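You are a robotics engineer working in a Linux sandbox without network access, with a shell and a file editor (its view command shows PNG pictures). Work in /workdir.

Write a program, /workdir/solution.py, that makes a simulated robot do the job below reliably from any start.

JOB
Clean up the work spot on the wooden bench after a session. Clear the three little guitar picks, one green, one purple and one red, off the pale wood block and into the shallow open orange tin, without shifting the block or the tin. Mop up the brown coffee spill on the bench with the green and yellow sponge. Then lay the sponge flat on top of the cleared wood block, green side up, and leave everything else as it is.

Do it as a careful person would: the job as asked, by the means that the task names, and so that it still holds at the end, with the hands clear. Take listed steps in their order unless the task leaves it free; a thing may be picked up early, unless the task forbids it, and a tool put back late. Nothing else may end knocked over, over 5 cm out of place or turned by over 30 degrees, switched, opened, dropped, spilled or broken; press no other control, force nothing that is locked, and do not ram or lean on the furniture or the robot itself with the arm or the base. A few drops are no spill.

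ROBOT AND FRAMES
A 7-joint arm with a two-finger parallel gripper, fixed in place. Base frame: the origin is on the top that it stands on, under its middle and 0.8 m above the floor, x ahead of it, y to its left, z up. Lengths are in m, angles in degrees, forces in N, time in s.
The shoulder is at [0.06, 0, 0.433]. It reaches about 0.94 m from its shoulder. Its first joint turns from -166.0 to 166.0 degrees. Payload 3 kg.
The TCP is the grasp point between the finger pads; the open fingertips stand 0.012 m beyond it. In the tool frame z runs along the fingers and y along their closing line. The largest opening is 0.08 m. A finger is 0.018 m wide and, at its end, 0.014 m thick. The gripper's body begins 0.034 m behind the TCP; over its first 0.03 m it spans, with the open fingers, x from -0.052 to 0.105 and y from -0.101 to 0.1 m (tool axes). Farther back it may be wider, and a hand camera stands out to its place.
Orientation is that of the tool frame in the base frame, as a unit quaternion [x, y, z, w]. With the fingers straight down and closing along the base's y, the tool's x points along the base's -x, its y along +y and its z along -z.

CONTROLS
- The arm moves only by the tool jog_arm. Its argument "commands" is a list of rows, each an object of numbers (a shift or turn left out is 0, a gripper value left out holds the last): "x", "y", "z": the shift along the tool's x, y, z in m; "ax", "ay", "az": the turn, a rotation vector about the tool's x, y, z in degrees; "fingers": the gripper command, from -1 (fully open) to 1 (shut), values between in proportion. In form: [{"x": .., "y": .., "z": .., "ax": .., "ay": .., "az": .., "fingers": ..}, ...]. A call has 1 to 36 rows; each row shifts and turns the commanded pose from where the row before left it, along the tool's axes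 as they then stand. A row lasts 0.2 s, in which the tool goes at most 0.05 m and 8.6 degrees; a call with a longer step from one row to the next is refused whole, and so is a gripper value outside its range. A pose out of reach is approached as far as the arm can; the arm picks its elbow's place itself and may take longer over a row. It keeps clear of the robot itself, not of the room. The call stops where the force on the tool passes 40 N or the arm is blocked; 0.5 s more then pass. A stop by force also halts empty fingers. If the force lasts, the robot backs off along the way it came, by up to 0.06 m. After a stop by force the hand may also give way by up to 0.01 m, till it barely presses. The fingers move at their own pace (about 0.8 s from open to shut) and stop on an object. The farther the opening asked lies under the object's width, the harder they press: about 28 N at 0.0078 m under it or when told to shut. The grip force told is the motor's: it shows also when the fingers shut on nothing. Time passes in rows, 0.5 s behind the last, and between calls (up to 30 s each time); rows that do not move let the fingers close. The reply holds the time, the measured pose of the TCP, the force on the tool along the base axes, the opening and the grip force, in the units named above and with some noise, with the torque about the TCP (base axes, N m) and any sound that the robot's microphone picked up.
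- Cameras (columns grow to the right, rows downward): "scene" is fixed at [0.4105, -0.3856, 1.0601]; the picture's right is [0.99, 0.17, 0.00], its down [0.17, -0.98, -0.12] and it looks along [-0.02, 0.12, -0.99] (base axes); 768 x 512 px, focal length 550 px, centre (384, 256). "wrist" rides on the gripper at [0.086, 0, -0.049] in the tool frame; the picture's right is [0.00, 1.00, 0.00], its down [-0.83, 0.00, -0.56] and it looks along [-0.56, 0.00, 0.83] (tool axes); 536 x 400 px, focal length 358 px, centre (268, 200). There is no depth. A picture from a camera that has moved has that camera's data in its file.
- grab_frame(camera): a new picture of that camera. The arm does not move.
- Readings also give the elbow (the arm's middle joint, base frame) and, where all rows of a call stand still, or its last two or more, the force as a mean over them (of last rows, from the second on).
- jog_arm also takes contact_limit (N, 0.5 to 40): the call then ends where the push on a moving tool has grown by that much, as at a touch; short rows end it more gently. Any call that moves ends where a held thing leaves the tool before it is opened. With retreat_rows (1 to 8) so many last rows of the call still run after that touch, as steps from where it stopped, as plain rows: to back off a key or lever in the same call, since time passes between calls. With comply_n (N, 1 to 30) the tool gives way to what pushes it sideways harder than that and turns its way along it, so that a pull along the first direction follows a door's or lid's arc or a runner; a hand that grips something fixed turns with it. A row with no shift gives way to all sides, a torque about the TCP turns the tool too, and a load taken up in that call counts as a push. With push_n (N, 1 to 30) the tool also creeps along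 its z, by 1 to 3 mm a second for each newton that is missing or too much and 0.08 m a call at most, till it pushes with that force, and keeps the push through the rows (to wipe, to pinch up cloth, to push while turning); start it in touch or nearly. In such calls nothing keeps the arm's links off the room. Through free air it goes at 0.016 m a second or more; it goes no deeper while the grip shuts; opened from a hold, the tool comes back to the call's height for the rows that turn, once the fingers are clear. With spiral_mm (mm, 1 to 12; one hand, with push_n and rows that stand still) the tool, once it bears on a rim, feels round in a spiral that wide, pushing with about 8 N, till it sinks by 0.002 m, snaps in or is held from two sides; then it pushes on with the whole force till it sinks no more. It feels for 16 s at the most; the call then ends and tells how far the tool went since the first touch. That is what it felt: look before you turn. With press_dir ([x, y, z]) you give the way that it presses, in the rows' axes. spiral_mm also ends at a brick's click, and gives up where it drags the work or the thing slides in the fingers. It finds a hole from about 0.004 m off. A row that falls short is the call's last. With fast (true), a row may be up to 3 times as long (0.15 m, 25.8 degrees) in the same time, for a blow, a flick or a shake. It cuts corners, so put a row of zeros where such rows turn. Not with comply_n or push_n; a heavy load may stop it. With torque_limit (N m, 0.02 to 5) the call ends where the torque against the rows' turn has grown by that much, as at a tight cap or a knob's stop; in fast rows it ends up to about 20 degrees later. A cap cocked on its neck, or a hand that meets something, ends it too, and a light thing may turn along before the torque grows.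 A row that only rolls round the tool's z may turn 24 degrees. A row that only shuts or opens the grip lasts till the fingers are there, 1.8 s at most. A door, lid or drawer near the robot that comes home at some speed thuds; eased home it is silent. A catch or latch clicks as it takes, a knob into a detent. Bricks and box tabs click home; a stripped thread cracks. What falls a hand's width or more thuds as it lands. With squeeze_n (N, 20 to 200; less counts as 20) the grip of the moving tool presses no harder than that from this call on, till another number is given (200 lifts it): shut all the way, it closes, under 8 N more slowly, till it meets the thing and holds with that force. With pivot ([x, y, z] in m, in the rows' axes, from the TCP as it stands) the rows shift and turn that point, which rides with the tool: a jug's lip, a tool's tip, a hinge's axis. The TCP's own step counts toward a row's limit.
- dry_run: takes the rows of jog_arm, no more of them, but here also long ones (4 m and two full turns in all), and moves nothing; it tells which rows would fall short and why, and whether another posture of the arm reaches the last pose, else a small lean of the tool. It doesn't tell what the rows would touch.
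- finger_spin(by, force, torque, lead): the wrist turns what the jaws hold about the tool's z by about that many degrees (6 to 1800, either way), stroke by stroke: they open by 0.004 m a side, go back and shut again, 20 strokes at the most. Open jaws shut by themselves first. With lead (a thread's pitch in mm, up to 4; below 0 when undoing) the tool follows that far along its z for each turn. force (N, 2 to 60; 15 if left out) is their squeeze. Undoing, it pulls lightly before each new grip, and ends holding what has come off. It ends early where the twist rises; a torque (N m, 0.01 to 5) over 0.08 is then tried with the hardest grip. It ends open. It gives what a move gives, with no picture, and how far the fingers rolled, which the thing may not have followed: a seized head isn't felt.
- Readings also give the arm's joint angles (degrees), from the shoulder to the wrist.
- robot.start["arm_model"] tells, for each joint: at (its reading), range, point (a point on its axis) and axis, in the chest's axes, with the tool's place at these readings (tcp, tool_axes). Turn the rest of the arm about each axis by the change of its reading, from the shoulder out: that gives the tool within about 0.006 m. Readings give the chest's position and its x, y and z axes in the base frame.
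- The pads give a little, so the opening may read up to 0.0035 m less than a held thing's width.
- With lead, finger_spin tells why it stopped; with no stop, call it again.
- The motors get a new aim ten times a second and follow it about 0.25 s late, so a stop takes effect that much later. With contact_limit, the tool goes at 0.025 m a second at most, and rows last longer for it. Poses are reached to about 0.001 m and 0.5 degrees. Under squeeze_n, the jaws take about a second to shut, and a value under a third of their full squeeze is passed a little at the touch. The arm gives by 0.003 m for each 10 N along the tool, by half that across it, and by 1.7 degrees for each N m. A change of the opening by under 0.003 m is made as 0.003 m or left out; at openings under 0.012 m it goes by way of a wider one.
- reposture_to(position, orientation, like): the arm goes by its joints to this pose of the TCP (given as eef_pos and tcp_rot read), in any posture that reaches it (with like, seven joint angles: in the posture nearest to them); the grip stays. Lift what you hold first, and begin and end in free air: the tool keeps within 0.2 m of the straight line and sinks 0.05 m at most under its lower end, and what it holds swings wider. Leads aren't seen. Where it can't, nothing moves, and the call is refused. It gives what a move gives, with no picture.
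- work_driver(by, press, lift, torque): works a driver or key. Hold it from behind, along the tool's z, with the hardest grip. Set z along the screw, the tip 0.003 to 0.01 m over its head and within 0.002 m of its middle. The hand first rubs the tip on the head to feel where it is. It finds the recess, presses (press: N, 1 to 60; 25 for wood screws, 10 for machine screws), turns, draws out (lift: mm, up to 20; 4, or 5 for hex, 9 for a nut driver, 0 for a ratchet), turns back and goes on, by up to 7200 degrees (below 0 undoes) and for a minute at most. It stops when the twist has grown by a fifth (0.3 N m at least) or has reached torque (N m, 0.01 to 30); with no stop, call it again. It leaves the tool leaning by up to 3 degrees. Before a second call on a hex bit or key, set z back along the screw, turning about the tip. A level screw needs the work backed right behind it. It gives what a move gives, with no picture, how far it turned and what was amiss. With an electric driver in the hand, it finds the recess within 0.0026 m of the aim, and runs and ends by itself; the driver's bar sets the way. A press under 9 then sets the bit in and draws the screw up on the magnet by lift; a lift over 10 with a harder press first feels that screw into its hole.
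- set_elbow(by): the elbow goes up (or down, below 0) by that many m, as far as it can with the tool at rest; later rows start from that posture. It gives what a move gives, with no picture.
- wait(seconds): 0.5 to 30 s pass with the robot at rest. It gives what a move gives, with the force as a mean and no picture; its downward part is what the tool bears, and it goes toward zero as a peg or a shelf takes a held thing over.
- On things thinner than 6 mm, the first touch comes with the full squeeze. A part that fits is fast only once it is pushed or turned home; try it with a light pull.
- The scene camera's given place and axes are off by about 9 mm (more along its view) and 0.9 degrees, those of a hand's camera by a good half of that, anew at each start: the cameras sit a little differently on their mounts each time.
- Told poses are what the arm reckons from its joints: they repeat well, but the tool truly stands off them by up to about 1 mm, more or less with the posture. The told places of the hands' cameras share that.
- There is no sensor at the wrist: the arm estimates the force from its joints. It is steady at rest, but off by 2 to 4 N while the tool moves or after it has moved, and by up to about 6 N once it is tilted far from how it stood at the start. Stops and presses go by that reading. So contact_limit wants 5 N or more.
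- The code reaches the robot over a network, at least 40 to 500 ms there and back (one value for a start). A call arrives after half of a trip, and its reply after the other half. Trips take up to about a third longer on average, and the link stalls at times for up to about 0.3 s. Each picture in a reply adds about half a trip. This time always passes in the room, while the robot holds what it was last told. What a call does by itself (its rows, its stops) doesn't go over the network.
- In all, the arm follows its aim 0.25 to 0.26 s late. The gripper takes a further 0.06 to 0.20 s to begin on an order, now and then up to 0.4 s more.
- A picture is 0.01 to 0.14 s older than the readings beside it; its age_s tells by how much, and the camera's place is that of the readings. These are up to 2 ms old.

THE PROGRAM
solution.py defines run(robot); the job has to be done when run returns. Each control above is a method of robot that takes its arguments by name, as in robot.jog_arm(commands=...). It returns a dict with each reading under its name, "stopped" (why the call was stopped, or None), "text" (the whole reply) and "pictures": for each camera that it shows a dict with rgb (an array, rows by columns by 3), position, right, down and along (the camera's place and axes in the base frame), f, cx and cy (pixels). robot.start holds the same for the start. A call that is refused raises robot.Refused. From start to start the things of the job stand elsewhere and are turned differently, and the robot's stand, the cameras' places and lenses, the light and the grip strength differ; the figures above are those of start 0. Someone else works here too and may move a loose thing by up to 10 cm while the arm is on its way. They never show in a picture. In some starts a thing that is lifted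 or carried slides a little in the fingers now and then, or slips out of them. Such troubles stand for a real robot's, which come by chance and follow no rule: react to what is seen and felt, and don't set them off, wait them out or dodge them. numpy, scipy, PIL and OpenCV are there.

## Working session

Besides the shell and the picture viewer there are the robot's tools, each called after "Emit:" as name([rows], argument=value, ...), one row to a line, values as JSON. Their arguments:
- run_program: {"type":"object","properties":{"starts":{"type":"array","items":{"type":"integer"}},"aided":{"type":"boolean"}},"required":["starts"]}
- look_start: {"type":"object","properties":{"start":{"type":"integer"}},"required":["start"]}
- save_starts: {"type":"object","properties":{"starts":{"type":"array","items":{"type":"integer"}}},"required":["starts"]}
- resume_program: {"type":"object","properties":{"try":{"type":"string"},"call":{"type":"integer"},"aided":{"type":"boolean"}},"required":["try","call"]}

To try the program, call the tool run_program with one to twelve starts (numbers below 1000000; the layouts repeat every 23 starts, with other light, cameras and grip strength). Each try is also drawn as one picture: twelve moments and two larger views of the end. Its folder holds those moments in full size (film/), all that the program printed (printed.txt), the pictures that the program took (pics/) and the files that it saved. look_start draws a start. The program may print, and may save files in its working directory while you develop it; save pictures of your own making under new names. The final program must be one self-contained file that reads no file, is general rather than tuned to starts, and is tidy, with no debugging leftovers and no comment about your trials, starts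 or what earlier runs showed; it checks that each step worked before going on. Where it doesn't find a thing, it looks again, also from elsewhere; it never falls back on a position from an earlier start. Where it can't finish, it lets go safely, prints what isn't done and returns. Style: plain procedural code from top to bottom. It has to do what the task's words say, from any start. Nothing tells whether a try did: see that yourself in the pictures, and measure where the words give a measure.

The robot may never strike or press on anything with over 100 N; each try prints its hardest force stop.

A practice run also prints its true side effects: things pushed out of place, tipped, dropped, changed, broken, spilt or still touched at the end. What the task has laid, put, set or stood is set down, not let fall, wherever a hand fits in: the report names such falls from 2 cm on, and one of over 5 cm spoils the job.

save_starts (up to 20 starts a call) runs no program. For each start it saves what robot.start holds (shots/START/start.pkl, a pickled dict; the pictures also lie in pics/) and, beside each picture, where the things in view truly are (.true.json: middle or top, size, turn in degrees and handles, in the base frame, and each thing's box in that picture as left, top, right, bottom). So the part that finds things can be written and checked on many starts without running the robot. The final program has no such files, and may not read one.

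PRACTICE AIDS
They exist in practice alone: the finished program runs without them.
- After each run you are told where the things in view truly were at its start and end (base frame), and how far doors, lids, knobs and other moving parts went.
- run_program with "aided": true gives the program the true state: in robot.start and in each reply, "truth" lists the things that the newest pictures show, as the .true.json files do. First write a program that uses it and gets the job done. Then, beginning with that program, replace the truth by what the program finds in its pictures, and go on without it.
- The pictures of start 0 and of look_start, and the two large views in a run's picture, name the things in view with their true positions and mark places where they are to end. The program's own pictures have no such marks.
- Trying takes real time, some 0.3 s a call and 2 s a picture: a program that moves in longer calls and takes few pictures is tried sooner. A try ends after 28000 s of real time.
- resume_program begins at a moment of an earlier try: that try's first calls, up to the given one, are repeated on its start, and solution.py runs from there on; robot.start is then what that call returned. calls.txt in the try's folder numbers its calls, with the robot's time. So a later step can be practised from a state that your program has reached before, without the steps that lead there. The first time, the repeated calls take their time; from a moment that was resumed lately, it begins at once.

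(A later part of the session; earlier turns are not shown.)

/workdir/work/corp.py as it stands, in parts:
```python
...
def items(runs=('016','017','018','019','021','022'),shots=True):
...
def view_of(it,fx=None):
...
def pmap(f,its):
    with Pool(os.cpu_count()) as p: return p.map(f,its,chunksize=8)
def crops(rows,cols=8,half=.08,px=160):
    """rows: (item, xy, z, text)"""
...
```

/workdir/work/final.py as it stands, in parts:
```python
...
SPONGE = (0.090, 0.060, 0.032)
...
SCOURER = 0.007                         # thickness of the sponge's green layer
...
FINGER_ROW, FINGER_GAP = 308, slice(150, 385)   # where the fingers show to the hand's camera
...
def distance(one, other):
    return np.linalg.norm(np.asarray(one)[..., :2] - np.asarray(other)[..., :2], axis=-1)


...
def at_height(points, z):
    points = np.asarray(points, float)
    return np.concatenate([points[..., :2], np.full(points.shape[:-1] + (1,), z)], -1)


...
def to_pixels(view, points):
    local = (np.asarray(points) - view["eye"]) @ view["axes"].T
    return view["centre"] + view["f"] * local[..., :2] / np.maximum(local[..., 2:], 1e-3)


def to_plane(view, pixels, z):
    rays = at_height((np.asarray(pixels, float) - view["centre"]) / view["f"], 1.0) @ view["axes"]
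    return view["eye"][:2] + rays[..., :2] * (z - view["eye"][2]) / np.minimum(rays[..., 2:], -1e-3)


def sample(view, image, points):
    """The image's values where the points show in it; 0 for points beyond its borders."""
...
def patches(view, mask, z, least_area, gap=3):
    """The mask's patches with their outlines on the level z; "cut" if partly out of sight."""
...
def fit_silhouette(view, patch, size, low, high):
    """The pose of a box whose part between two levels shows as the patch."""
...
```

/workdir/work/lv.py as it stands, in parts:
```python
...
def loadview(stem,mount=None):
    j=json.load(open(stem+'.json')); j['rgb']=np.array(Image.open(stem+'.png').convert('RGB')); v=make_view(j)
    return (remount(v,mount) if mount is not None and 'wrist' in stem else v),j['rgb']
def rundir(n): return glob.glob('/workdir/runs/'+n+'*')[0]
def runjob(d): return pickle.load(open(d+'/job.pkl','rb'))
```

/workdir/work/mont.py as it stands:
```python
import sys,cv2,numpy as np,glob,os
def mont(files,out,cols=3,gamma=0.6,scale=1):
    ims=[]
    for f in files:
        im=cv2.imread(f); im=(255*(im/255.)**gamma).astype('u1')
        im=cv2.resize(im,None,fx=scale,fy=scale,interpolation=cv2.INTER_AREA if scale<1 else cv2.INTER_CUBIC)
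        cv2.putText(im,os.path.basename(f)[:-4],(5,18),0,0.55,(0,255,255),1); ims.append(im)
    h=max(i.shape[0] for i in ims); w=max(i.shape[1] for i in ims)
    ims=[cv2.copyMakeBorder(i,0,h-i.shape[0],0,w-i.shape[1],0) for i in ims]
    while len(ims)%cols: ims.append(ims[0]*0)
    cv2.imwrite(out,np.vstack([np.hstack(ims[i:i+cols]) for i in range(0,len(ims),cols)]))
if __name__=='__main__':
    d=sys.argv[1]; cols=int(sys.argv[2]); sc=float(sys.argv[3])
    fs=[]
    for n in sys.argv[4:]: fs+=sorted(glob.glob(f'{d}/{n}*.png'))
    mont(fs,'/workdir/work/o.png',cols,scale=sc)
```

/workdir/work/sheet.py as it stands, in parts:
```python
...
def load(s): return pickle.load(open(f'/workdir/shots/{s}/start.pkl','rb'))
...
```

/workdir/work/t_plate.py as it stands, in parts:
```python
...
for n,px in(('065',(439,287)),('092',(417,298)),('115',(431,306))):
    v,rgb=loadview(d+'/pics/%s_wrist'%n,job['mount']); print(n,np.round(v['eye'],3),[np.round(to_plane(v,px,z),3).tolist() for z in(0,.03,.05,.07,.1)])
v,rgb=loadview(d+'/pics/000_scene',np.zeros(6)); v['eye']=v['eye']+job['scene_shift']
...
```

Emit:
resume_program(try="035_start211", call=58)

```text
start 211: the program ran to its end; ended at 73 s after 0 calls; force stops 1, the hardest at 40 N; side effects: pick is still touched; bench mug is still touched; picture: runs/038_start211/film.png
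truly, at the start (base frame, m): guitar pick middle [0.463, 0.138, 0.046], turned 117.0 degrees; orange pick tin middle [0.21, 0.308, 0.01], turned 153.0 degrees; guitar pick middle [0.49, 0.128, 0.046], turned 0.0 degrees; guitar pick middle [0.427, 0.142, 0.046], turned -59.0 degrees; sponge middle [0.654, -0.057, 0.016]; wood block middle [0.49, 0.13, 0.023], turned 0.0 degrees; backup drive erase key middle [0.485, 0.332, 0.053], slid to -0.0 (shut 0.0, open 0.002); backup drive copy key middle [0.415, 0.332, 0.053], slid to -0.0 (shut 0.0, open 0.002); metronome tempo weight middle [0.77, 0.255, 0.14], slid to 0.04 (shut 0.0, open 0.075); backup drive middle [0.45, 0.39, 0.025], turned 0.0 degrees; egg shaker middle [0.68, 0.15, 0.02], turned 30.0 degrees; metronome middle [0.77, 0.293, 0.11], turned 0.0 degrees; metronome pendulum middle [0.77, 0.26, 0.047], turned to -0.0 degrees (shut -32.0, open 32.0); metronome release switch middle [0.77, 0.229, 0.036], turned to -7.0 degrees (shut -7.0, open 7.0); rechargeable cell middle [0.253, 0.161, 0.006], turned 0.0 degrees; rechargeable cell middle [0.217, 0.161, 0.006], turned 0.0 degrees
truly, at the end (base frame, m): guitar pick middle [0.209, 0.307, 0.041], turned 115.0 degrees; orange pick tin middle [0.21, 0.308, 0.01], turned 153.0 degrees; guitar pick middle [0.49, 0.129, 0.046], turned 0.0 degrees; guitar pick middle [0.428, 0.142, 0.046], turned -59.0 degrees; sponge middle [0.654, -0.057, 0.016]; wood block middle [0.49, 0.13, 0.023], turned 0.0 degrees; mug middle [0.19, 0.451, 0.048], turned 40.0 degrees; rechargeable cell middle [0.217, 0.161, 0.006], turned 0.0 degrees; rechargeable cell middle [0.181, 0.161, 0.006], turned 0.0 degrees; rechargeable cell middle [0.253, 0.161, 0.006], turned 0.0 degrees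; rechargeable cell middle [0.145, 0.161, 0.006], turned 0.0 degrees; backup drive copy key middle [0.415, 0.332, 0.053], slid to -0.0 (shut 0.0, open 0.002); backup drive middle [0.45, 0.39, 0.025], turned 0.0 degrees; cell charger middle [-0.03, 0.41, 0.015], turned 0.0 degrees; backup drive erase key middle [0.485, 0.332, 0.053], slid to -0.0 (shut 0.0, open 0.002); cell charger cord middle [0.012, 0.57, 0.033]
truly, parts that move: backup drive erase key slides from 0 (shut) to 2 (open) mm: -0 at the start, -0 to -0 on the way, -0 at the end; backup drive copy key slides from 0 (shut) to 2 (open) mm: -0 at the start, -0 to -0 on the way, -0 at the end; metronome tempo weight slides from 0 (shut) to 75 (open) mm: 40 at the start, 40 to 40 on the way, 40 at the end; metronome pendulum turns from -32 (shut) to 32 (open) degrees: -0 at the start, -0 to -0 on the way, -0 at the end; metronome release switch turns from -7 (shut) to 7 (open) degrees: -7 at the start, -7 to -7 on the way, -7 at the end; cell charger refresh key slides from 0 (shut) to 2 (open) mm: -0 at the start, -0 to -0 on the way, -0 at the end
{'time': 73.5, 'eef_pos': [0.2069, 0.3037, 0.0523], 'force': [-0.4, -1.4, -2.4], 'opening': 0.0235, 'gripper_force': 12.1, 'stopped': 'stopped in row 1: the force on the tool passed its limit at 40 N (the readings are from after the stop); the commanded pose is now the measured one'}
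time: 73.5
eef_pos: [0.2069, 0.3037, 0.0523]
tcp_rot: [-0.023, 1.0, 0.001, 0.0]
force: [-0.4, -1.4, -2.4]
ft_torque: [0.06, 0.02, 0.01]
opening: 0.0235
gripper_force: 12.1
joint angles: [64.5, 33.2, -1.1, 157.9, -3.5, -11.2, 64.4]
elbow: [0.166, 0.2182, 0.652]
joints allow a turn about the tool's z of: [140.0, -350.0]
chest position: [-0.0001, 0.0002, 0.4329]
chest axes: [[1.0, 0.0, 0.0], [0.0, 1.0, 0.0], [0.0, 0.0, 1.0]]
stops so far: 1, the hardest at 40 N
stopped in row 1: the force on the tool passed its limit at 40 N (the readings are from after the stop); the commanded pose is now the measured one
```

```bash
cd /workdir/work; cat lg.sh; grep -n "plan_release" -B8 -A12 ../runs/036_start211/log.txt | cut -c1-260 | head -80; cat ../runs/035_start211/pics/068_wrist.json
```

```text
#!/bin/bash
# lg.sh run from to : compact log between call numbers
f=$(ls -d /workdir/runs/$1* | head -1)/log.txt
awk -v a=$2 -v b=$3 '/^#/{n=substr($1,2)+0} n>=a&&n<=b' $f | sed -e 's/ PIC \(wrist\|scene\).*/ PIC \1/' -e "s/\['mean force.*\]//" -e 's/stopped in row \([0-9]*\): the force on the tool changed.*ask/TOUCH\1/' -e 's/; the commanded pose.\{0,20\}//' -e 's/, /,/g' -e 's/jog_ //' -e 's/misfit/mf/g' -e 's/cut:False,//g' -e 's/ *([0-9.]*s)//' | cut -c1-${4:-200}
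77-  = take_pick  -> None (0.0s)
78->> put_pick
79-#48 jog_ 2  t64.3 [0.4577, 0.135, 0.1293] y185 p-0 F [1.9, 0.8, -1.4] op 0.0235 g 12.1 q [20, 20, -1, 150, 1, 9, 14]   
80-#49 repo 0  t65.2 [0.4334, 0.1662, 0.1303] y190 p-0 F [0.1, 0.1, -2.8] op 0.0235 g 12.0 q [24, 19, 0, 152, -1, 8, 15]   
81-#50 repo 0  t66.5 [0.3179, 0.256, 0.1301] y210 p-0 F [-0.3, -0.7, -1.3] op 0.0235 g 11.8 q [45, 16, -1, 160, -2, 4, 17]   
82-#51 repo 0  t67.9 [0.1931, 0.2892, 0.1305] y230 p-0 F [-0.4, -0.7, -1.1] op 0.0235 g 12.4 q [66, 13, 0, 168, -1, -1, 16]   
83-#52 PIC wrist []
84-  = see_tin  -> {xy:[0.2102,0.3101],yaw:63.77,z:0,cut:False,misfit:1.546} (0.0s)
85:  = plan_release  -> [0.1977,0.3163,0.0183,153.7722,0.0,0.0] (0.5s)
86-#53 jog_ 3  t69.8 [0.1925, 0.2889, 0.2153] y230 p-0 F [0.6, 1.0, -2.3] op 0.0235 g 11.7 q [64, -10, 2, 171, 1, 19, 14]   
87-#54 repo 0  t70.9 [0.1939, 0.2942, 0.2153] y215 p-0 F [0.0, 0.4, -0.8] op 0.0235 g 11.8 q [61, -9, 5, 170, 3, 19, 29]   
88-#55 repo 0  t72.4 [0.1959, 0.3059, 0.2154] y185 p-0 F [0.4, -0.2, -0.9] op 0.0235 g 11.8 q [64, -7, 3, 168, 0, 20, 61]   
89-#56 repo 0  t73.9 [0.1977, 0.3158, 0.2155] y154 p0 F [0.4, 0.8, -1.8] op 0.0235 g 12.1 q [66, -6, 1, 166, 1, 20, 92]   
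90-#57 jog_ 4  t75.2 [0.1984, 0.3163, 0.0776] y154 p-0 F [-0.2, 0.4, -1.1] op 0.0235 g 11.9 q [67, 27, -1, 159, -4, -6, 96]   
91-#58 PIC wrist []
92-  = see_tin  -> {xy:[0.2122,0.3072],yaw:63.93,z:0,cut:True,misfit:1.194} (0.0s)
93-#59 jog_ 1  t76.3 [0.1975, 0.317, 0.0439] y154 p-0 F [0.4, -0.2, -0.6] op 0.0235 g 12.0 q [67, 35, -1, 156, -3, -11, 96]   
94-#60 jog_ 6  cont t78.0 [0.1977, 0.3162, 0.0183] y154 p-0 F [0.2, -0.1, -0.9] op 0.0235 g 12.4 q [67, 41, -1, 153, -3, -14, 95]   
95-#61 jog_ 1  t79.0 [0.1978, 0.3163, 0.0183] y154 p0 F [1.3, 0.2, -1.6] op 0.0315 g 0.1 q [67, 41, -1, 153, -3, -14, 95]   ['mean force: [0.93, 0.2, -1.33]']
96-#62 jog_ 2  t79.9 [0.1975, 0.3163, 0.0439] y154 p0 F [0.6, -0.8, -0.7] op 0.0315 g 0.2 q [66, 35, -1, 156, -3, -11, 94]   
97-#63 jog_ 2  t80.8 [0.1977, 0.316, 0.0786] y154 p0 F [0.9, 0.0, -2.4] op 0.0315 g 0.0 q [66, 27, 0, 159, -2, -6, 94]   
--
133-#85 jog_ 4  t107.6 [0.4903, 0.133, 0.2157] y114 p-0 F [0.2, -1.3, -0.4] op 0.0235 g 11.8 q [22, 8, -4, 147, 0, 25, 83]   
134-#86 repo 0  t108.5 [0.472, 0.1576, 0.2154] y121 p-0 F [0.7, -2.4, -1.8] op 0.0235 g 12.5 q [23, 7, -2, 149, 0, 24, 80]   
135-#87 repo 0  t110.4 [0.3843, 0.2363, 0.2145] y152 p-0 F [1.1, 0.5, -0.4] op 0.0235 g 11.8 q [29, 2, 7, 156, -1, 22, 64]   
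136-#88 repo 0  t111.6 [0.2869, 0.2812, 0.215] y183 p0 F [2.2, -1.1, -0.3] op 0.0235 g 11.7 q [50, -4, 2, 163, 0, 20, 47]   
137-#89 repo 0  t112.7 [0.1884, 0.2937, 0.2156] y214 p-0 F [1.0, -1.2, -0.1] op 0.0235 g 12.4 q [64, -10, 3, 171, 1, 19, 32]   
138-#90 jog_ 3  t113.9 [0.1889, 0.2947, 0.1295] y214 p0 F [1.4, 0.5, -0.5] op 0.0235 g 12.2 q [64, 13, 2, 167, 0, 0, 32]   
139-#91 PIC wrist []
140-  = see_tin  -> {xy:[0.2106,0.3095],yaw:63.2,z:0,cut:False,misfit:1.591} (0.0s)
141:  = plan_release  -> [0.2263,0.3094,0.0183,333.2027,0.0,0.0] (0.5s)
142-#92 jog_ 1  t116.1 [0.188, 0.2946, 0.1295] y214 p-0 F [2.4, -0.7, -2.2] op 0.0235 g 12.3 q [67, 13, -1, 167, -1, 0, 33]   
143-#93 repo 0  t117.5 [0.1959, 0.2981, 0.1294] y238 p-0 F [1.2, -1.6, -0.7] op 0.0235 g 12.3 q [65, 14, 0, 166, -1, 0, 9]   
144-#94 repo 0  t119.0 [0.2061, 0.302, 0.13] y269 p0 F [0.1, -0.3, -1.2] op 0.0235 g 12.0 q [62, 14, 1, 165, -5, 1, -22]   
145-#95 repo 0  t120.5 [0.216, 0.3059, 0.1297] y-59 p0 F [0.5, 0.4, -0.4] op 0.0235 g 12.1 q [64, 15, 0, 163, 1, 2, -59]   
146-#96 repo 0  t122.0 [0.2265, 0.3092, 0.1295] y-27 p0 F [0.4, 0.0, -2.7] op 0.0235 g 12.2 q [60, 15, 0, 162, -4, 3, -88]   
147-#97 jog_ 2  t122.9 [0.226, 0.3098, 0.0781] y-26 p-0 F [1.9, 0.5, -1.2] op 0.0235 g 11.9 q [61, 28, -1, 158, -5, -6, -88]   
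148-#98 PIC wrist []
149-  = see_tin  -> {xy:[0.2079,0.3097],yaw:64.1,z:0,cut:True,misfit:1.143} (0.0s)
150-#99 jog_ 1  t123.9 [0.2266, 0.3093, 0.0433] y-27 p0 F [1.6, -0.9, 0.0] op 0.0235 g 11.8 q [62, 35, -2, 155, -5, -10, -87]   
151-#100 jog_ 6  cont t125.6 [0.2254, 0.3092, 0.0184] y-26 p-0 F [1.6, 0.9, -1.4] op 0.0235 g 12.4 q [62, 41, -2, 152, -5, -13, -87]   
152-#101 jog_ 1  t126.6 [0.2254, 0.3092, 0.0184] y-26 p-0 F [1.6, 1.0, -1.4] op 0.0315 g 0.0 q [62, 41, -2, 152, -5, -13, -87]   ['mean force: [1.58, 0.95, -1.37]']
153-#102 jog_ 1  t127.3 [0.2253, 0.3094, 0.0433] y-26 p-0 F [0.4, -0.4, -2.0] op 0.0315 g 0.0 q [62, 36, -2, 155, -6, -11, -87]   
--
192-#127 jog_ 1  t156.6 [0.2113, 0.2831, 0.1501] y-86 p-0 F [0.5, -1.1, -1.7] op 0.0235 g 12.2 q [61, 8, 1, 168, -1, 4, -32]   
193-#128 repo 0  t157.4 [0.2124, 0.2722, 0.1501] y-86 p-0 F [1.6, -1.0, -1.5] op 0.0235 g 12.5 q [59, 7, 1, 170, -1, 3, -33]   
194-#129 PIC wrist []
195-  = see_tin  -> {xy:[0.2098,0.31],yaw:64.35,z:0,cut:True,misfit:1.742} (0.1s)
196-#130 jog_ 1  t158.5 [0.2149, 0.2754, 0.1899] y-86 p-0 F [1.2, 0.4, -2.1] op 0.0235 g 12.1 q [58, -4, 3, 171, 1, 13, -34]   
197-#131 repo 0  t159.7 [0.2386, 0.2609, 0.1899] y-71 p-0 F [-0.3, 0.1, -1.0] op 0.0235 g 12.5 q [57, -3, -1, 171, 0, 13, -53]   
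198-#132 PIC wrist []
199-  = see_tin  -> {xy:[0.2108,0.309],yaw:64.46,z:0,cut:False,misfit:1.907} (0.1s)
200:  = plan_release  -> [0.2017,0.29,0.0183,64.4648,0.0,0.0] (0.3s)
201-#133 repo 0  t161.2 [0.2365, 0.2629, 0.1899] y-63 p0 F [-0.2, 0.4, -1.7] op 0.0235 g 12.5 q [58, -3, -2, 171, -1, 12, -60]   
202-#134 repo 0  t162.7 [0.2286, 0.2698, 0.1898] y-31 p-0 F [0.8, -0.7, -1.6] op 0.0235 g 12.3 q [61, -3, -3, 170, -1, 12, -90]   
203-#135 repo 0  t164.1 [0.2194, 0.2769, 0.1897] y1 p0 F [1.2, 1.5, -0.2] op 0.0235 g 11.9 q [64, -3, -4, 170, -1, 12, -120]   
204-#136 repo 0  t165.6 [0.2111, 0.2831, 0.1898] y32 p-0 F [0.6, 1.1, -3.0] op 0.0235 g 11.8 q [66, -3, -5, 170, -2, 13, -149]   
205-#137 repo 0  t167.0 [0.202, 0.2901, 0.1898] y64 p-0 F [0.5, 0.1, -2.0] op 0.0235 g 12.4 q [69, -3, -6, 170, -1, 13, -180]   
206-#138 jog_ 3  t168.2 [0.2017, 0.2894, 0.0788] y65 p-0 F [-0.5, -1.2, -0.1] op 0.0235 g 12.0 q [64, 27, 0, 163, -1, -9, -180]   
207-#139 PIC wrist []
208-  = see_tin  -> {xy:[0.2084,0.3063],yaw:62.86,z:0,cut:True,misfit:1.15} (0.1s)
209-#140 jog_ 1  t169.3 [0.2018, 0.2901, 0.0427] y64 p0 F [0.5, 0.3, -2.2] op 0.0235 g 12.7 q [65, 36, -1, 159, -1, -15, -179]   
210-#141 jog_ 6  cont t171.1 [0.2022, 0.2899, 0.0185] y65 p-0 F [-0.2, -0.6, -1.5] op 0.0235 g 12.3 q [64, 41, -1, 156, -2, -17, -179]   
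211-#142 jog_ 1  t172.2 [0.2021, 0.2899, 0.0184] y65 p-0 F [-0.2, -0.6, -1.5] op 0.0315 g 0.1 q [64, 41, -1, 156, -2, -17, -179]   ['mean force: [-0.16, -0.58, -1.47]']
212-#143 jog_ 1  t173.0 [0.2023, 0.2903, 0.0437] y65 p0 F [0.9, -0.2, -1.9] op 0.0315 g 0.1 q [64, 35, -1, 159, -3, -14, -179]   
{"position": [0.1206, 0.299, 0.1286], "right": [-0.0531, 0.9986, -0.0002], "down": [0.8261, 0.0441, 0.5618], "along": [0.5611, 0.0297, -0.8273], "f": 358.1, "cx": 268.0, "cy": 200.0, "age_s": 0.089}
```

```bash
cd /workdir/work; cat lv.py pics.py; grep -n "see_sponge\|>> take_sponge\|>> mop" -A0 ../runs/036_start200/log.txt | cut -c1-200; ls ../runs/036_start200/pics/*.png | tail -16
```

```text
import sys,pickle,json,glob
exec(open('/workdir/work/final.py').read())
from PIL import Image
from pics import piclist
def loadview(stem,mount=None):
    j=json.load(open(stem+'.json')); j['rgb']=np.array(Image.open(stem+'.png').convert('RGB')); v=make_view(j)
    return (remount(v,mount) if mount is not None and 'wrist' in stem else v),j['rgb']
def rundir(n): return glob.glob('/workdir/runs/'+n+'*')[0]
def runjob(d): return pickle.load(open(d+'/job.pkl','rb'))
import glob,re,sys
def piclist(d):
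    """[(call number, camera, file stem, following log lines)]"""
    fs=sorted(f[:-4] for f in glob.glob(d+'/pics/*.png') if not f.split('/')[-1].startswith('000_'))
    L=open(d+'/log.txt').read().split('\n'); out=[]
    for i,l in enumerate(L):
        m=re.match(r'#(\d+) PIC (\w+)',l)
        if m:
            nxt=[]
            for x in L[i+1:]:
                if x.startswith('#'): break
                nxt.append(x)
            out.append([int(m.group(1)),m.group(2),None,'\n'.join(nxt),l])
    assert len(out)==len(fs),(len(out),len(fs))
    for o,f in zip(out,fs): o[2]=f
    return out
if __name__=='__main__':
    from mont import mont
    d=glob.glob('/workdir/runs/'+sys.argv[1]+'*')[0]; P=piclist(d); sel=sys.argv[4:]
    fs=[p[2]+'.png' for p in P if str(p[0]) in sel or any(not s.isdigit() and s in p[3] for s in sel)]
    print([(p[0],p[2].split('/')[-1][:3]) for p in P if p[2]+'.png' in fs])
    mont(fs,'/workdir/work/o.png',int(sys.argv[2]),scale=float(sys.argv[3]))
36:  = see_sponge  -> {xy:[0.5192,-0.6125],yaw:148,z:0.045,cut:False,misfit:0.4944} (0.0s)
--
40:  = see_sponge  -> {xy:[0.5177,-0.6227],yaw:147.3,z:0,cut:False,misfit:0.2957} (0.0s)
--
217:>> mop_spill
--
229:>> take_sponge
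--
236:  = see_sponge  -> None (0.0s)
--
240:  = see_sponge  -> {xy:[0.5102,-0.6234],yaw:146.7,z:0,cut:False,misfit:1.134} (0.1s)
--
244:  = see_sponge  -> None (0.0s)
--
246:  = see_sponge  -> None (0.0s)
--
260:  = see_sponge  -> {xy:[0.5176,-0.6229],yaw:147.5,z:0,cut:False,misfit:0.3047} (0.0s)
--
268:  = see_sponge  -> None (0.0s)
--
280:  = see_sponge  -> {xy:[0.5176,-0.6228],yaw:147.4,z:0,cut:False,misfit:0.3004} (0.1s)
--
291:  = see_sponge  -> None (0.0s)
--
303:  = see_sponge  -> None (0.1s)
--
310:  = see_sponge  -> None (0.0s)
--
316:  = see_sponge  -> None (0.0s)
--
324:  = see_sponge  -> None (0.0s)
--
336:  = see_sponge  -> None (0.0s)
--
342:  = see_sponge  -> None (0.0s)
--
348:  = see_sponge  -> None (0.0s)
../runs/036_start200/pics/170_wrist.png
../runs/036_start200/pics/177_wrist.png
../runs/036_start200/pics/180_wrist.png
../runs/036_start200/pics/183_wrist.png
../runs/036_start200/pics/184_scene.png
../runs/036_start200/pics/198_scene.png
../runs/036_start200/pics/205_wrist.png
../runs/036_start200/pics/218_scene.png
../runs/036_start200/pics/229_wrist.png
../runs/036_start200/pics/241_wrist.png
../runs/036_start200/pics/247_wrist.png
../runs/036_start200/pics/253_wrist.png
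../runs/036_start200/pics/260_wrist.png
../runs/036_start200/pics/272_wrist.png
../runs/036_start200/pics/277_wrist.png
../runs/036_start200/pics/283_wrist.png
```

View /workdir/runs/036_start200/film.png

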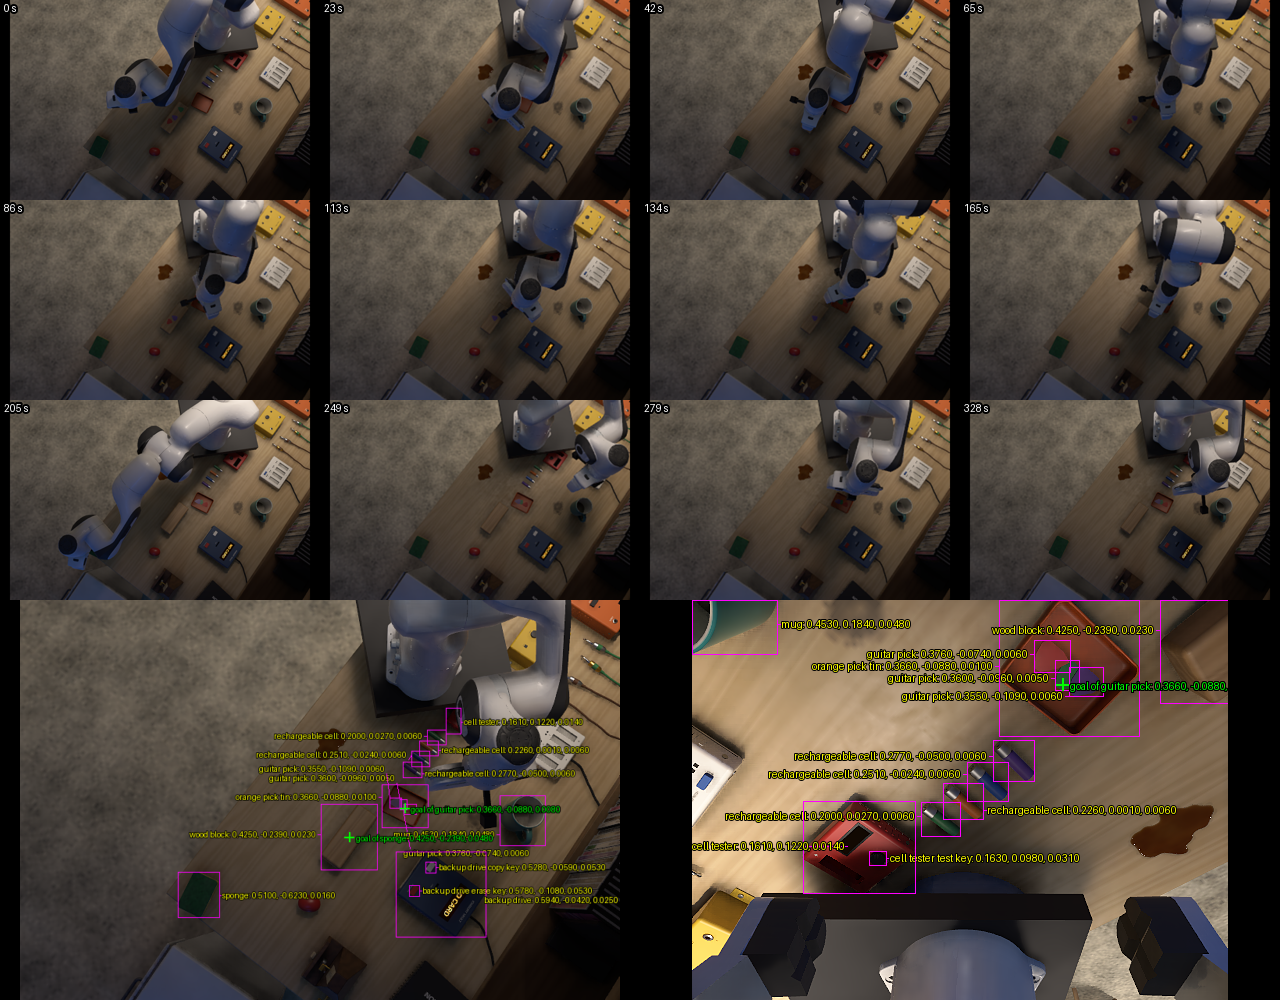

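```bash
cd /workdir/work; cat > t_s200.py <<'E'
exec(open('lv.py').read())
d=rundir('036_start200'); job=runjob(d)
from mont import mont
fs=[]
for n in ('177','180','183','205','229'):
    v,rgb=loadview(d+'/pics/%s_wrist'%n,job['mount']); v['shown'][FINGER_ROW:]=False; v['shown'][FINGER_ROW:,FINGER_GAP]=True
    red,yellow=v['tint'].transpose(2,0,1)
    m=(red<-0.36)&(yellow>-0.35)
    print(n,v['eye'].round(3))
    for p in patches(v,m,SPONGE[2],0.002):
        f=fit_silhouette(v,p,SPONGE,SPONGE[2]-SCOURER,SPONGE[2])
        print('  ',p['tint'].round(2),round(p['length'],3),round(p['area'],4),p['cut'],f['xy'].round(3),round(f['misfit'],2))
    cv2.imwrite('/tmp/m%s.png'%n,np.uint8(m)*255); fs.append(d+'/pics/%s_wrist.png'%n)
mont(fs+['/tmp/m%s.png'%n for n in ('177','180','183','205','229')],'o.png',5,scale=0.7)
E
python3 t_s200.py
```

```text
177 [ 0.524 -0.718  0.181]
   [-1.08 -0.15] 0.1 0.0062 False [ 0.511 -0.625] 2.15
180 [ 0.444 -0.758  0.29 ]
   [-0.98 -0.09] 0.095 0.006 False [ 0.51  -0.623] 1.13
183 [ 0.48  -0.724  0.18 ]
   [-1.09 -0.16] 0.094 0.0062 False [ 0.51  -0.624] 1.58
205 [ 0.452 -0.538  0.18 ]
   [-1.08 -0.15] 0.097 0.0061 False [ 0.51  -0.621] 1.83
229 [ 0.453 -0.541  0.18 ]
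   [-1.06 -0.15] 0.096 0.006 False [ 0.509 -0.622] 1.65
```

View /workdir/work/o.png

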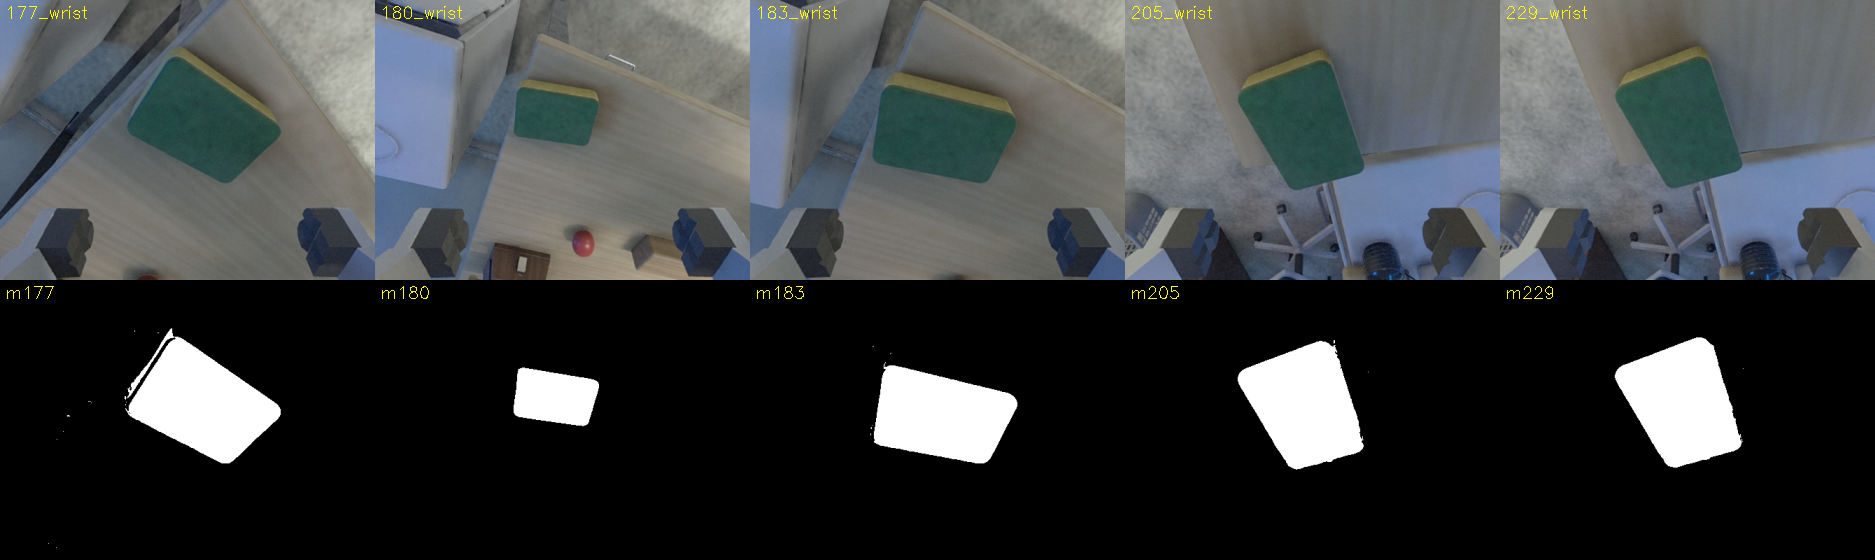

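```bash
cd /workdir/work; cat corp.py t_c1.py t_c2.py; ls *.pkl 2>/dev/null; ls ../shots | wc -l; ls ../shots/4 ../shots/4/pics; python3 -c "
import json
for t in json.load(open('/workdir/shots/4/pics/000_scene.true.json'))[:40] if isinstance(json.load(open('/workdir/shots/4/pics/000_scene.true.json')),list) else [json.load(open('/workdir/shots/4/pics/000_scene.true.json'))]: print(str(t)[:260])
"
```

```text
"""corpus of pictures with truth: items = dict(stem,cam,start,mount,op,T,tag,log)"""
exec(open('/workdir/work/lv.py').read())
import ast,os
from multiprocessing import Pool
cv2.setNumThreads(1)
def items(runs=('016','017','018','019','021','022'),shots=True):
    out=[]
    if shots:
      for d in sorted(glob.glob('/workdir/shots/*')):
        for cam in('scene','wrist'):
            s=d+'/pics/000_'+cam; T=json.load(open(s+'.true.json'))['things']
            out.append(dict(stem=s,cam=cam,start=int(d.split('/')[-1]),mount=None,op=.08,T=[(t['name'][:6],t['centre'],t.get('yaw')) for t in T],tag=d.split('/')[-1]+cam[0],log='',full=T))
    for r in runs:
      for d in sorted(glob.glob('/workdir/runs/%s*'%r)):
        if not os.path.exists(d+'/job.pkl'): continue
        job=runjob(d); L=open(d+'/log.txt').read(); ops={int(a):float(b) for a,b in re.findall(r'^#(\d+) .* op ([\d.]+) ',L,re.M)}
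        wiped=re.search(r'>> wipe\n#(\d+)',L)
        for n,cam,stem,nxt,l in piclist(d):
            k=[c for c in ops if c<n]
            out.append(dict(stem=stem,cam=cam,start=int(d.split('start')[1]),mount=job['mount'],op=ops[max(k)] if k else .08,T=ast.literal_eval(l[l.index('['):]),tag='%s#%d'%(d.split('/')[-1].replace('start',''),n),log=nxt,wiped=bool(wiped and n>int(wiped.group(1)))))
    return out
def view_of(it,fx=None):
    j=json.load(open(it['stem']+'.json')); j['rgb']=np.array(Image.open(it['stem']+'.png').convert('RGB'))
    if fx: j['rgb']=fx(j['rgb'])
    v=make_view(j); v['rgb']=j['rgb']
    if it['cam']=='wrist':
        if it['mount'] is not None: v=remount(v,it['mount'])
        top=FINGER_ROW if it['op']>.07 else 265 if it['op']<.033 else 180
        v['shown'][top:]=False
        if it['op']>.07: v['shown'][top:,FINGER_GAP]=True
    return v
def tr(it,name):
    t=[t for t in it['T'] if t[0]==name[:6]]; return t[0] if t else None
def pmap(f,its):
    with Pool(os.cpu_count()) as p: return p.map(f,its,chunksize=8)
def crops(rows,cols=8,half=.08,px=160):
    """rows: (item, xy, z, text)"""
    tiles=[]
    for it,xy,z,text in rows:
        v=view_of(it); im=top_down(v,v['rgb'],{'xy':np.array(xy[:2]),'yaw':0},z,half,2*half/(px-1))[:px,:px]
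        im=np.uint8(np.clip(im*120/max(np.median(im),30),0,255))[...,::-1].copy(); im=cv2.resize(im,(px,px))
        cv2.putText(im,it['tag'],(2,11),0,.38,(0,255,255)); cv2.putText(im,text,(2,px-4),0,.36,(255,255,255)); tiles.append(im)
    while len(tiles)%cols: tiles.append(tiles[0]*0)
    cv2.imwrite('/workdir/work/o.png',np.vstack([np.hstack(tiles[i:i+cols]) for i in range(0,len(tiles),cols)]))
exec(open('corp.py').read())
def f(it):
    v=view_of(it); red,yellow=v['tint'].transpose(2,0,1); C=[]
    for k,orange in enumerate(((red > 0.2) & (yellow > -0.35), (red > 0.24) & (yellow < red - 0.08))):
        for p in patches(v,orange,TIN[2],.003):
            if p['length']<.15: C.append(dict(fit_silhouette(v,p,TIN,0,TIN[2]),tint=p['tint'],k=k))
    t=tr(it,'orange'); vis=None
    if t:
        th={'xy':np.array(t[1][:2]),'yaw':t[2]+90}; vis=sample(v,v['shown'],at_height(from_frame(th,box_points((-.047,.047),(-.039,.039),spacing=.008)),.02)).mean()
    s=see_spill(v); s=s and {k:s[k] for k in('xy','length','tint','cut','area')}
    return dict(C=C,vis=vis,spill=s,sponge=see_sponge(v),tin=see_tin(v))
I=items(); print(len(I)); R=pmap(f,I); pickle.dump((I,R),open('c1.pkl','wb'))
exec(open('corp.py').read())
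I,R=pickle.load(open('c1.pkl','rb')); S=pickle.load(open('spillpos.pkl','rb'))
miss=[];false=[]; T=[]
for it,r in zip(I,R):
    t=tr(it,'orange'); ok=r['tin'] is not None and t is not None and distance(r['tin']['xy'],t[1])<.05
    if r['tin'] is not None and not ok: false.append((it,r['tin']['xy'],.02,'TIN f m%.1f %s'%(r['tin']['misfit'],'cut'*r['tin']['cut'])))
    if not ok and t and r['vis']>.6 and it['cam']=='wrist' and ('see_tin' in it['log'] or r['vis']>.98 and it['op']>.07): miss.append((it,t[1],.02,'TIN miss '+' '.join('%.1f'%c['misfit'] for c in r['C'] if distance(c['xy'],t[1])<.04)))
    if it.get('wiped'): continue
    s=r['spill']; t=S[it['start']%23]; ok=s and distance(s['xy'],t)<.05
    if ok: T.append(s['tint'])
    if s and not ok: false.append((it,s['xy'],0,'SPL f %.2f %.2f %s'%(*s['tint'],'cut'*s['cut'])))
    if not ok and (it['cam']=='scene' and 'full' in it or 'see_spill' in it['log'] and it['cam']=='wrist'): miss.append((it,t,0,'SPL miss'))
    t=tr(it,'sponge'); s=r['sponge']; ok=s and t and distance(s['xy'],t[1])<.08
    if not ok and t and 'see_sponge' in it['log'] and it['cam']=='wrist': miss.append((it,t[1],.03,'SPONGE miss'))
    elif s and not ok and not (.033<it['op']<.07): false.append((it,s['xy'],.03,'SP f %.1f %s'%(s['misfit'],'cut'*s['cut'])))
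print(len(miss),len(false),len(T)); crops(miss[:44]+false[:44],cols=11,px=120)
c1.pkl
cams.pkl
spillpos.pkl
tin.pkl
180
../shots/4:
pics
start.pkl

../shots/4/pics:
000_scene.json
000_scene.png
000_scene.true.json
000_wrist.json
000_wrist.png
000_wrist.true.json
{'time_s': 0.0, 'things': [{'name': 'guitar pick', 'centre': [0.463, 0.138, 0.046], 'size': [0.026, 0.03, 0.002], 'yaw': 117.0, 'tilt': 0, 'foot_top_z': [0.045, 0.047], 'box': [302, 296, 318, 310]}, {'name': 'orange pick tin', 'centre': [0.21, 0.308, 0.01], 's
```

```bash
cd /workdir/work; cat > t_g1.py <<'E'
exec(open('corp.py').read())
LAY={}
for d in sorted(glob.glob('/workdir/shots/*')):
    n=int(d.split('/')[-1])%23
    for cam in('scene','wrist'):
        for t in json.load(open(d+'/pics/000_%s.true.json'%cam))['things']:
            LAY.setdefault(n,{}).setdefault((t['name'],round(t['centre'][0],2),round(t['centre'][1],2)),t)
pickle.dump(LAY,open('lay.pkl','wb'))
def f(it):
    v=view_of(it); red,yellow=v['tint'].transpose(2,0,1); C=[]
    for top in (SPONGE[2],SPONGE[2]+BLOCK[2]):
        for p in patches(v,(red<-0.36)&(yellow>-0.35),top,.002):
            if p['length']<.15:
                fit=fit_silhouette(v,p,SPONGE,top-SCOURER,top)
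                if fit['misfit']<3:
                    sp=p['outline']-p['xy']; u=sp/np.linalg.norm(sp,axis=1,keepdims=True).clip(.005)
                    rings=[]
                    for g in (.004,.008,.02,.03):
                        ring=at_height(p['outline']+g*u,top); ring=ring[sample(v,v['shown'],ring)]; rings.append(sample(v,v['tint'],ring)[::3])
                    C.append(dict(fit,tint=p['tint'],rings=rings,top=top,length=p['length'],area=p['area'],ray=[to_plane(v,to_pixels(v,at_height(p['xy'],top)),z) for z in(0,.03,.06,.09)]))
    return C
if __name__=='__main__':
    runs=['%03d'%n for n in range(16,37)]
    I=[]
    for r in runs:
        try: I+=items([r],shots=False)
        except Exception as e: print(r,e)
    I+=items([],shots=True)
    I=[it for it in I if not .033<it['op']<.07]
    print(len(I)); R=pmap(f,I); pickle.dump((I,R),open('g1.pkl','wb'))
E
time python3 t_g1.py; python3 -c "
import pickle
L=pickle.load(open('lay.pkl','rb'))
for t in L[4].values(): print(t['name'],t['centre'],t.get('size'),t.get('yaw'),t.get('foot_top_z'))
print([len(L[k]) for k in sorted(L)])
"
```

```text
3189
guitar pick [0.463, 0.138, 0.046] [0.026, 0.03, 0.002] 117.0 [0.045, 0.047]
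orange pick tin [0.21, 0.308, 0.01] [0.078, 0.095, 0.02] 153.0 [0.0, 0.02]
guitar pick [0.49, 0.128, 0.046] [0.026, 0.03, 0.002] 0.0 [0.045, 0.047]
guitar pick [0.427, 0.142, 0.046] [0.026, 0.03, 0.002] -59.0 [0.045, 0.047]
sponge [0.654, -0.057, 0.016] None None None
wood block [0.49, 0.13, 0.023] [0.16, 0.06, 0.045] 0.0 [0.0, 0.045]
egg shaker [0.68, 0.15, 0.02] [0.042, 0.056, 0.039] 30.0 [0.0, 0.039]
rechargeable cell [0.253, 0.16, 0.006] [0.013, 0.05, 0.013] 0.0 [0.0, 0.013]
backup drive erase key [0.485, 0.332, 0.053] None None None
rechargeable cell [0.217, 0.16, 0.006] [0.013, 0.05, 0.013] 0.0 [0.0, 0.013]
backup drive copy key [0.415, 0.332, 0.053] None None None
metronome tempo weight [0.77, 0.255, 0.14] None None None
rechargeable cell [0.181, 0.16, 0.006] [0.013, 0.05, 0.013] 0.0 [0.0, 0.013]
metronome release switch [0.77, 0.229, 0.036] None None None
metronome pendulum [0.77, 0.26, 0.047] None None None
backup drive [0.45, 0.39, 0.025] [0.13, 0.17, 0.05] 0.0 [0.0, 0.05]
metronome [0.77, 0.293, 0.11] [0.116, 0.115, 0.22] 0.0 [0.0, 0.22]
[21, 41, 21, 18, 17, 19, 22, 25, 19, 20, 23, 27, 24, 18, 21, 25, 23, 20, 22, 28, 18, 22, 23]
real	1m33.036s
user	2m38.290s
sys	0m20.664s
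```

```bash
cd /workdir/work; cat > t_g2.py <<'E'
exec(open('corp.py').read())
I,R=pickle.load(open('g1.pkl','rb')); LAY=pickle.load(open('lay.pkl','rb'))
def pos(n,name): return [np.array(t['centre'][:2]) for t in LAY[n].values() if t['name']==name]
print([n for n in LAY if not pos(n,'mug')])
rows=[]
for it,C in zip(I,R):
    n=it['start']%23
    for c in C:
        sp=pos(n,'sponge')+pos(n,'wood block'); mug=pos(n,'mug')
        if min(distance(r,s) for r in c['ray'] for s in sp)<.045: lab='sponge'
        elif mug and min(distance(r,s) for r in c['ray'] for s in mug)<.07: lab='mug'
        else: lab='other'
        rows.append((lab,it,c))
pickle.dump(rows,open('g2.pkl','wb'))
W=np.full((900,1300,3),255,'u1')
def px(t): return int((t[0]+1.6)*1000),int((0.45-t[1])*1000)
for x in np.arange(-1.6,-.3,.1): cv2.line(W,px((x,-.45)),px((x,.45)),(220,220,220)); cv2.putText(W,'%.1f'%x,px((x,-.43)),0,.4,(0,0,0))
for y in np.arange(-.4,.45,.1): cv2.line(W,px((-1.6,y)),px((-.3,y)),(220,220,220)); cv2.putText(W,'%.1f'%y,px((-1.59,y)),0,.4,(0,0,0))
for lab,it,c in rows:
    col={'sponge':(0,160,0),'mug':(255,0,0),'other':(0,0,255)}[lab]
    cv2.circle(W,px(c['tint']),3 if not c['cut'] else 2,col,-1 if not c['cut'] else 1)
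xs=np.arange(-1.6,-.3,.01); cv2.polylines(W,[np.array([px((x,max(-.2,-.6-x/2))) for x in xs])],False,(0,0,0))
cv2.imwrite('o.png',W)
from collections import Counter
print(Counter((l,c['cut']) for l,_,c in rows))
E
python3 t_g2.py
```

```text
[14, 20, 4, 5]
Counter({('sponge', False): 880, ('sponge', True): 211, ('other', False): 117, ('mug', True): 70, ('other', True): 38, ('mug', False): 2})
```

View /workdir/work/o.png

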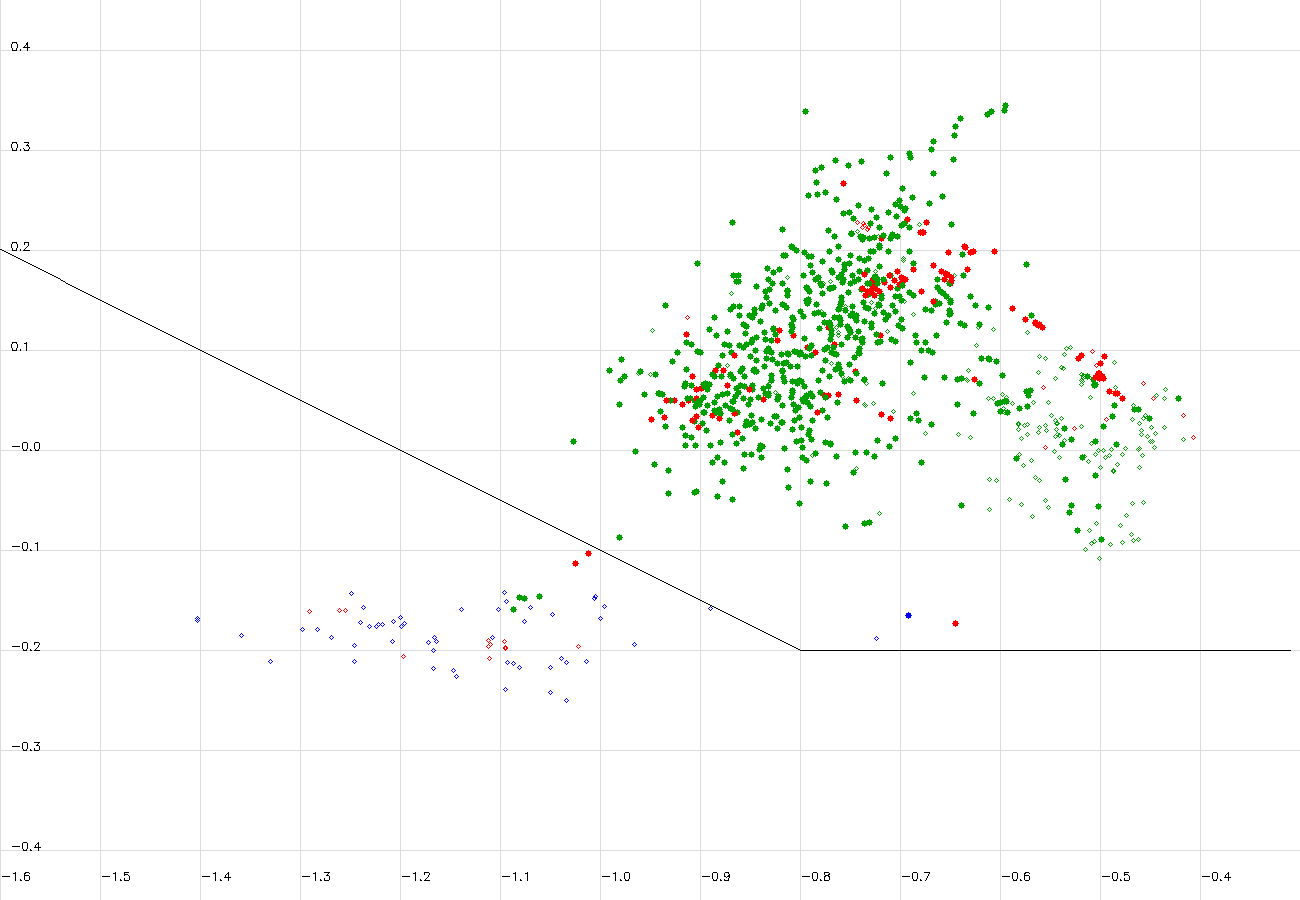

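```bash
cd /workdir/work; cat > t_g3.py <<'E'
exec(open('corp.py').read())
rows=pickle.load(open('g2.pkl','rb'))
W=np.full((900,1300,3),255,'u1')
def px(t): return int((t[0]+1.6)*1000),int((0.45-t[1])*1000)
for x in np.arange(-1.6,-.3,.1): cv2.line(W,px((x,-.45)),px((x,.45)),(220,220,220)); cv2.putText(W,'%.1f'%x,px((x,-.43)),0,.4,(0,0,0))
for y in np.arange(-.4,.45,.1): cv2.line(W,px((-1.6,y)),px((-.3,y)),(220,220,220)); cv2.putText(W,'%.1f'%y,px((-1.59,y)),0,.4,(0,0,0))
sel=[]
for lab,it,c in rows:
    ring=np.vstack(c['rings'][2:]); ring=ring[np.linalg.norm(ring,axis=1)<.6]
    loc=np.median(ring,0) if len(ring) else np.zeros(2)
    near=np.vstack(c['rings'][:2]); yel=np.mean(near[:,1]-loc[1]>.3) if len(near) else 0
    t=c['tint']-loc
    col={'sponge':(0,160,0),'mug':(255,0,0),'other':(0,0,255)}[lab]
    cv2.circle(W,px(t),3 if not c['cut'] else 2,col,-1 if not c['cut'] else 1)
    if c['tint'][1]<-.08 and (not c['cut'] or lab!='mug') and not(lab=='sponge' and c['tint'][0]>-.6): sel.append((it,c['xy'],c['top'],'%s %.2f %.2f y%.2f'%(lab[0],*t,yel)))
    if lab=='mug' and yel>0: print('mug yel',yel)
cv2.imwrite('o2.png',W); crops(sel,cols=9,px=140)
a=cv2.imread('o.png'); a=cv2.copyMakeBorder(a,0,0,0,1300-a.shape[1],0); cv2.imwrite('o.png',np.vstack([W,a]))
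E
python3 t_g3.py
```

```text
(no output)
```

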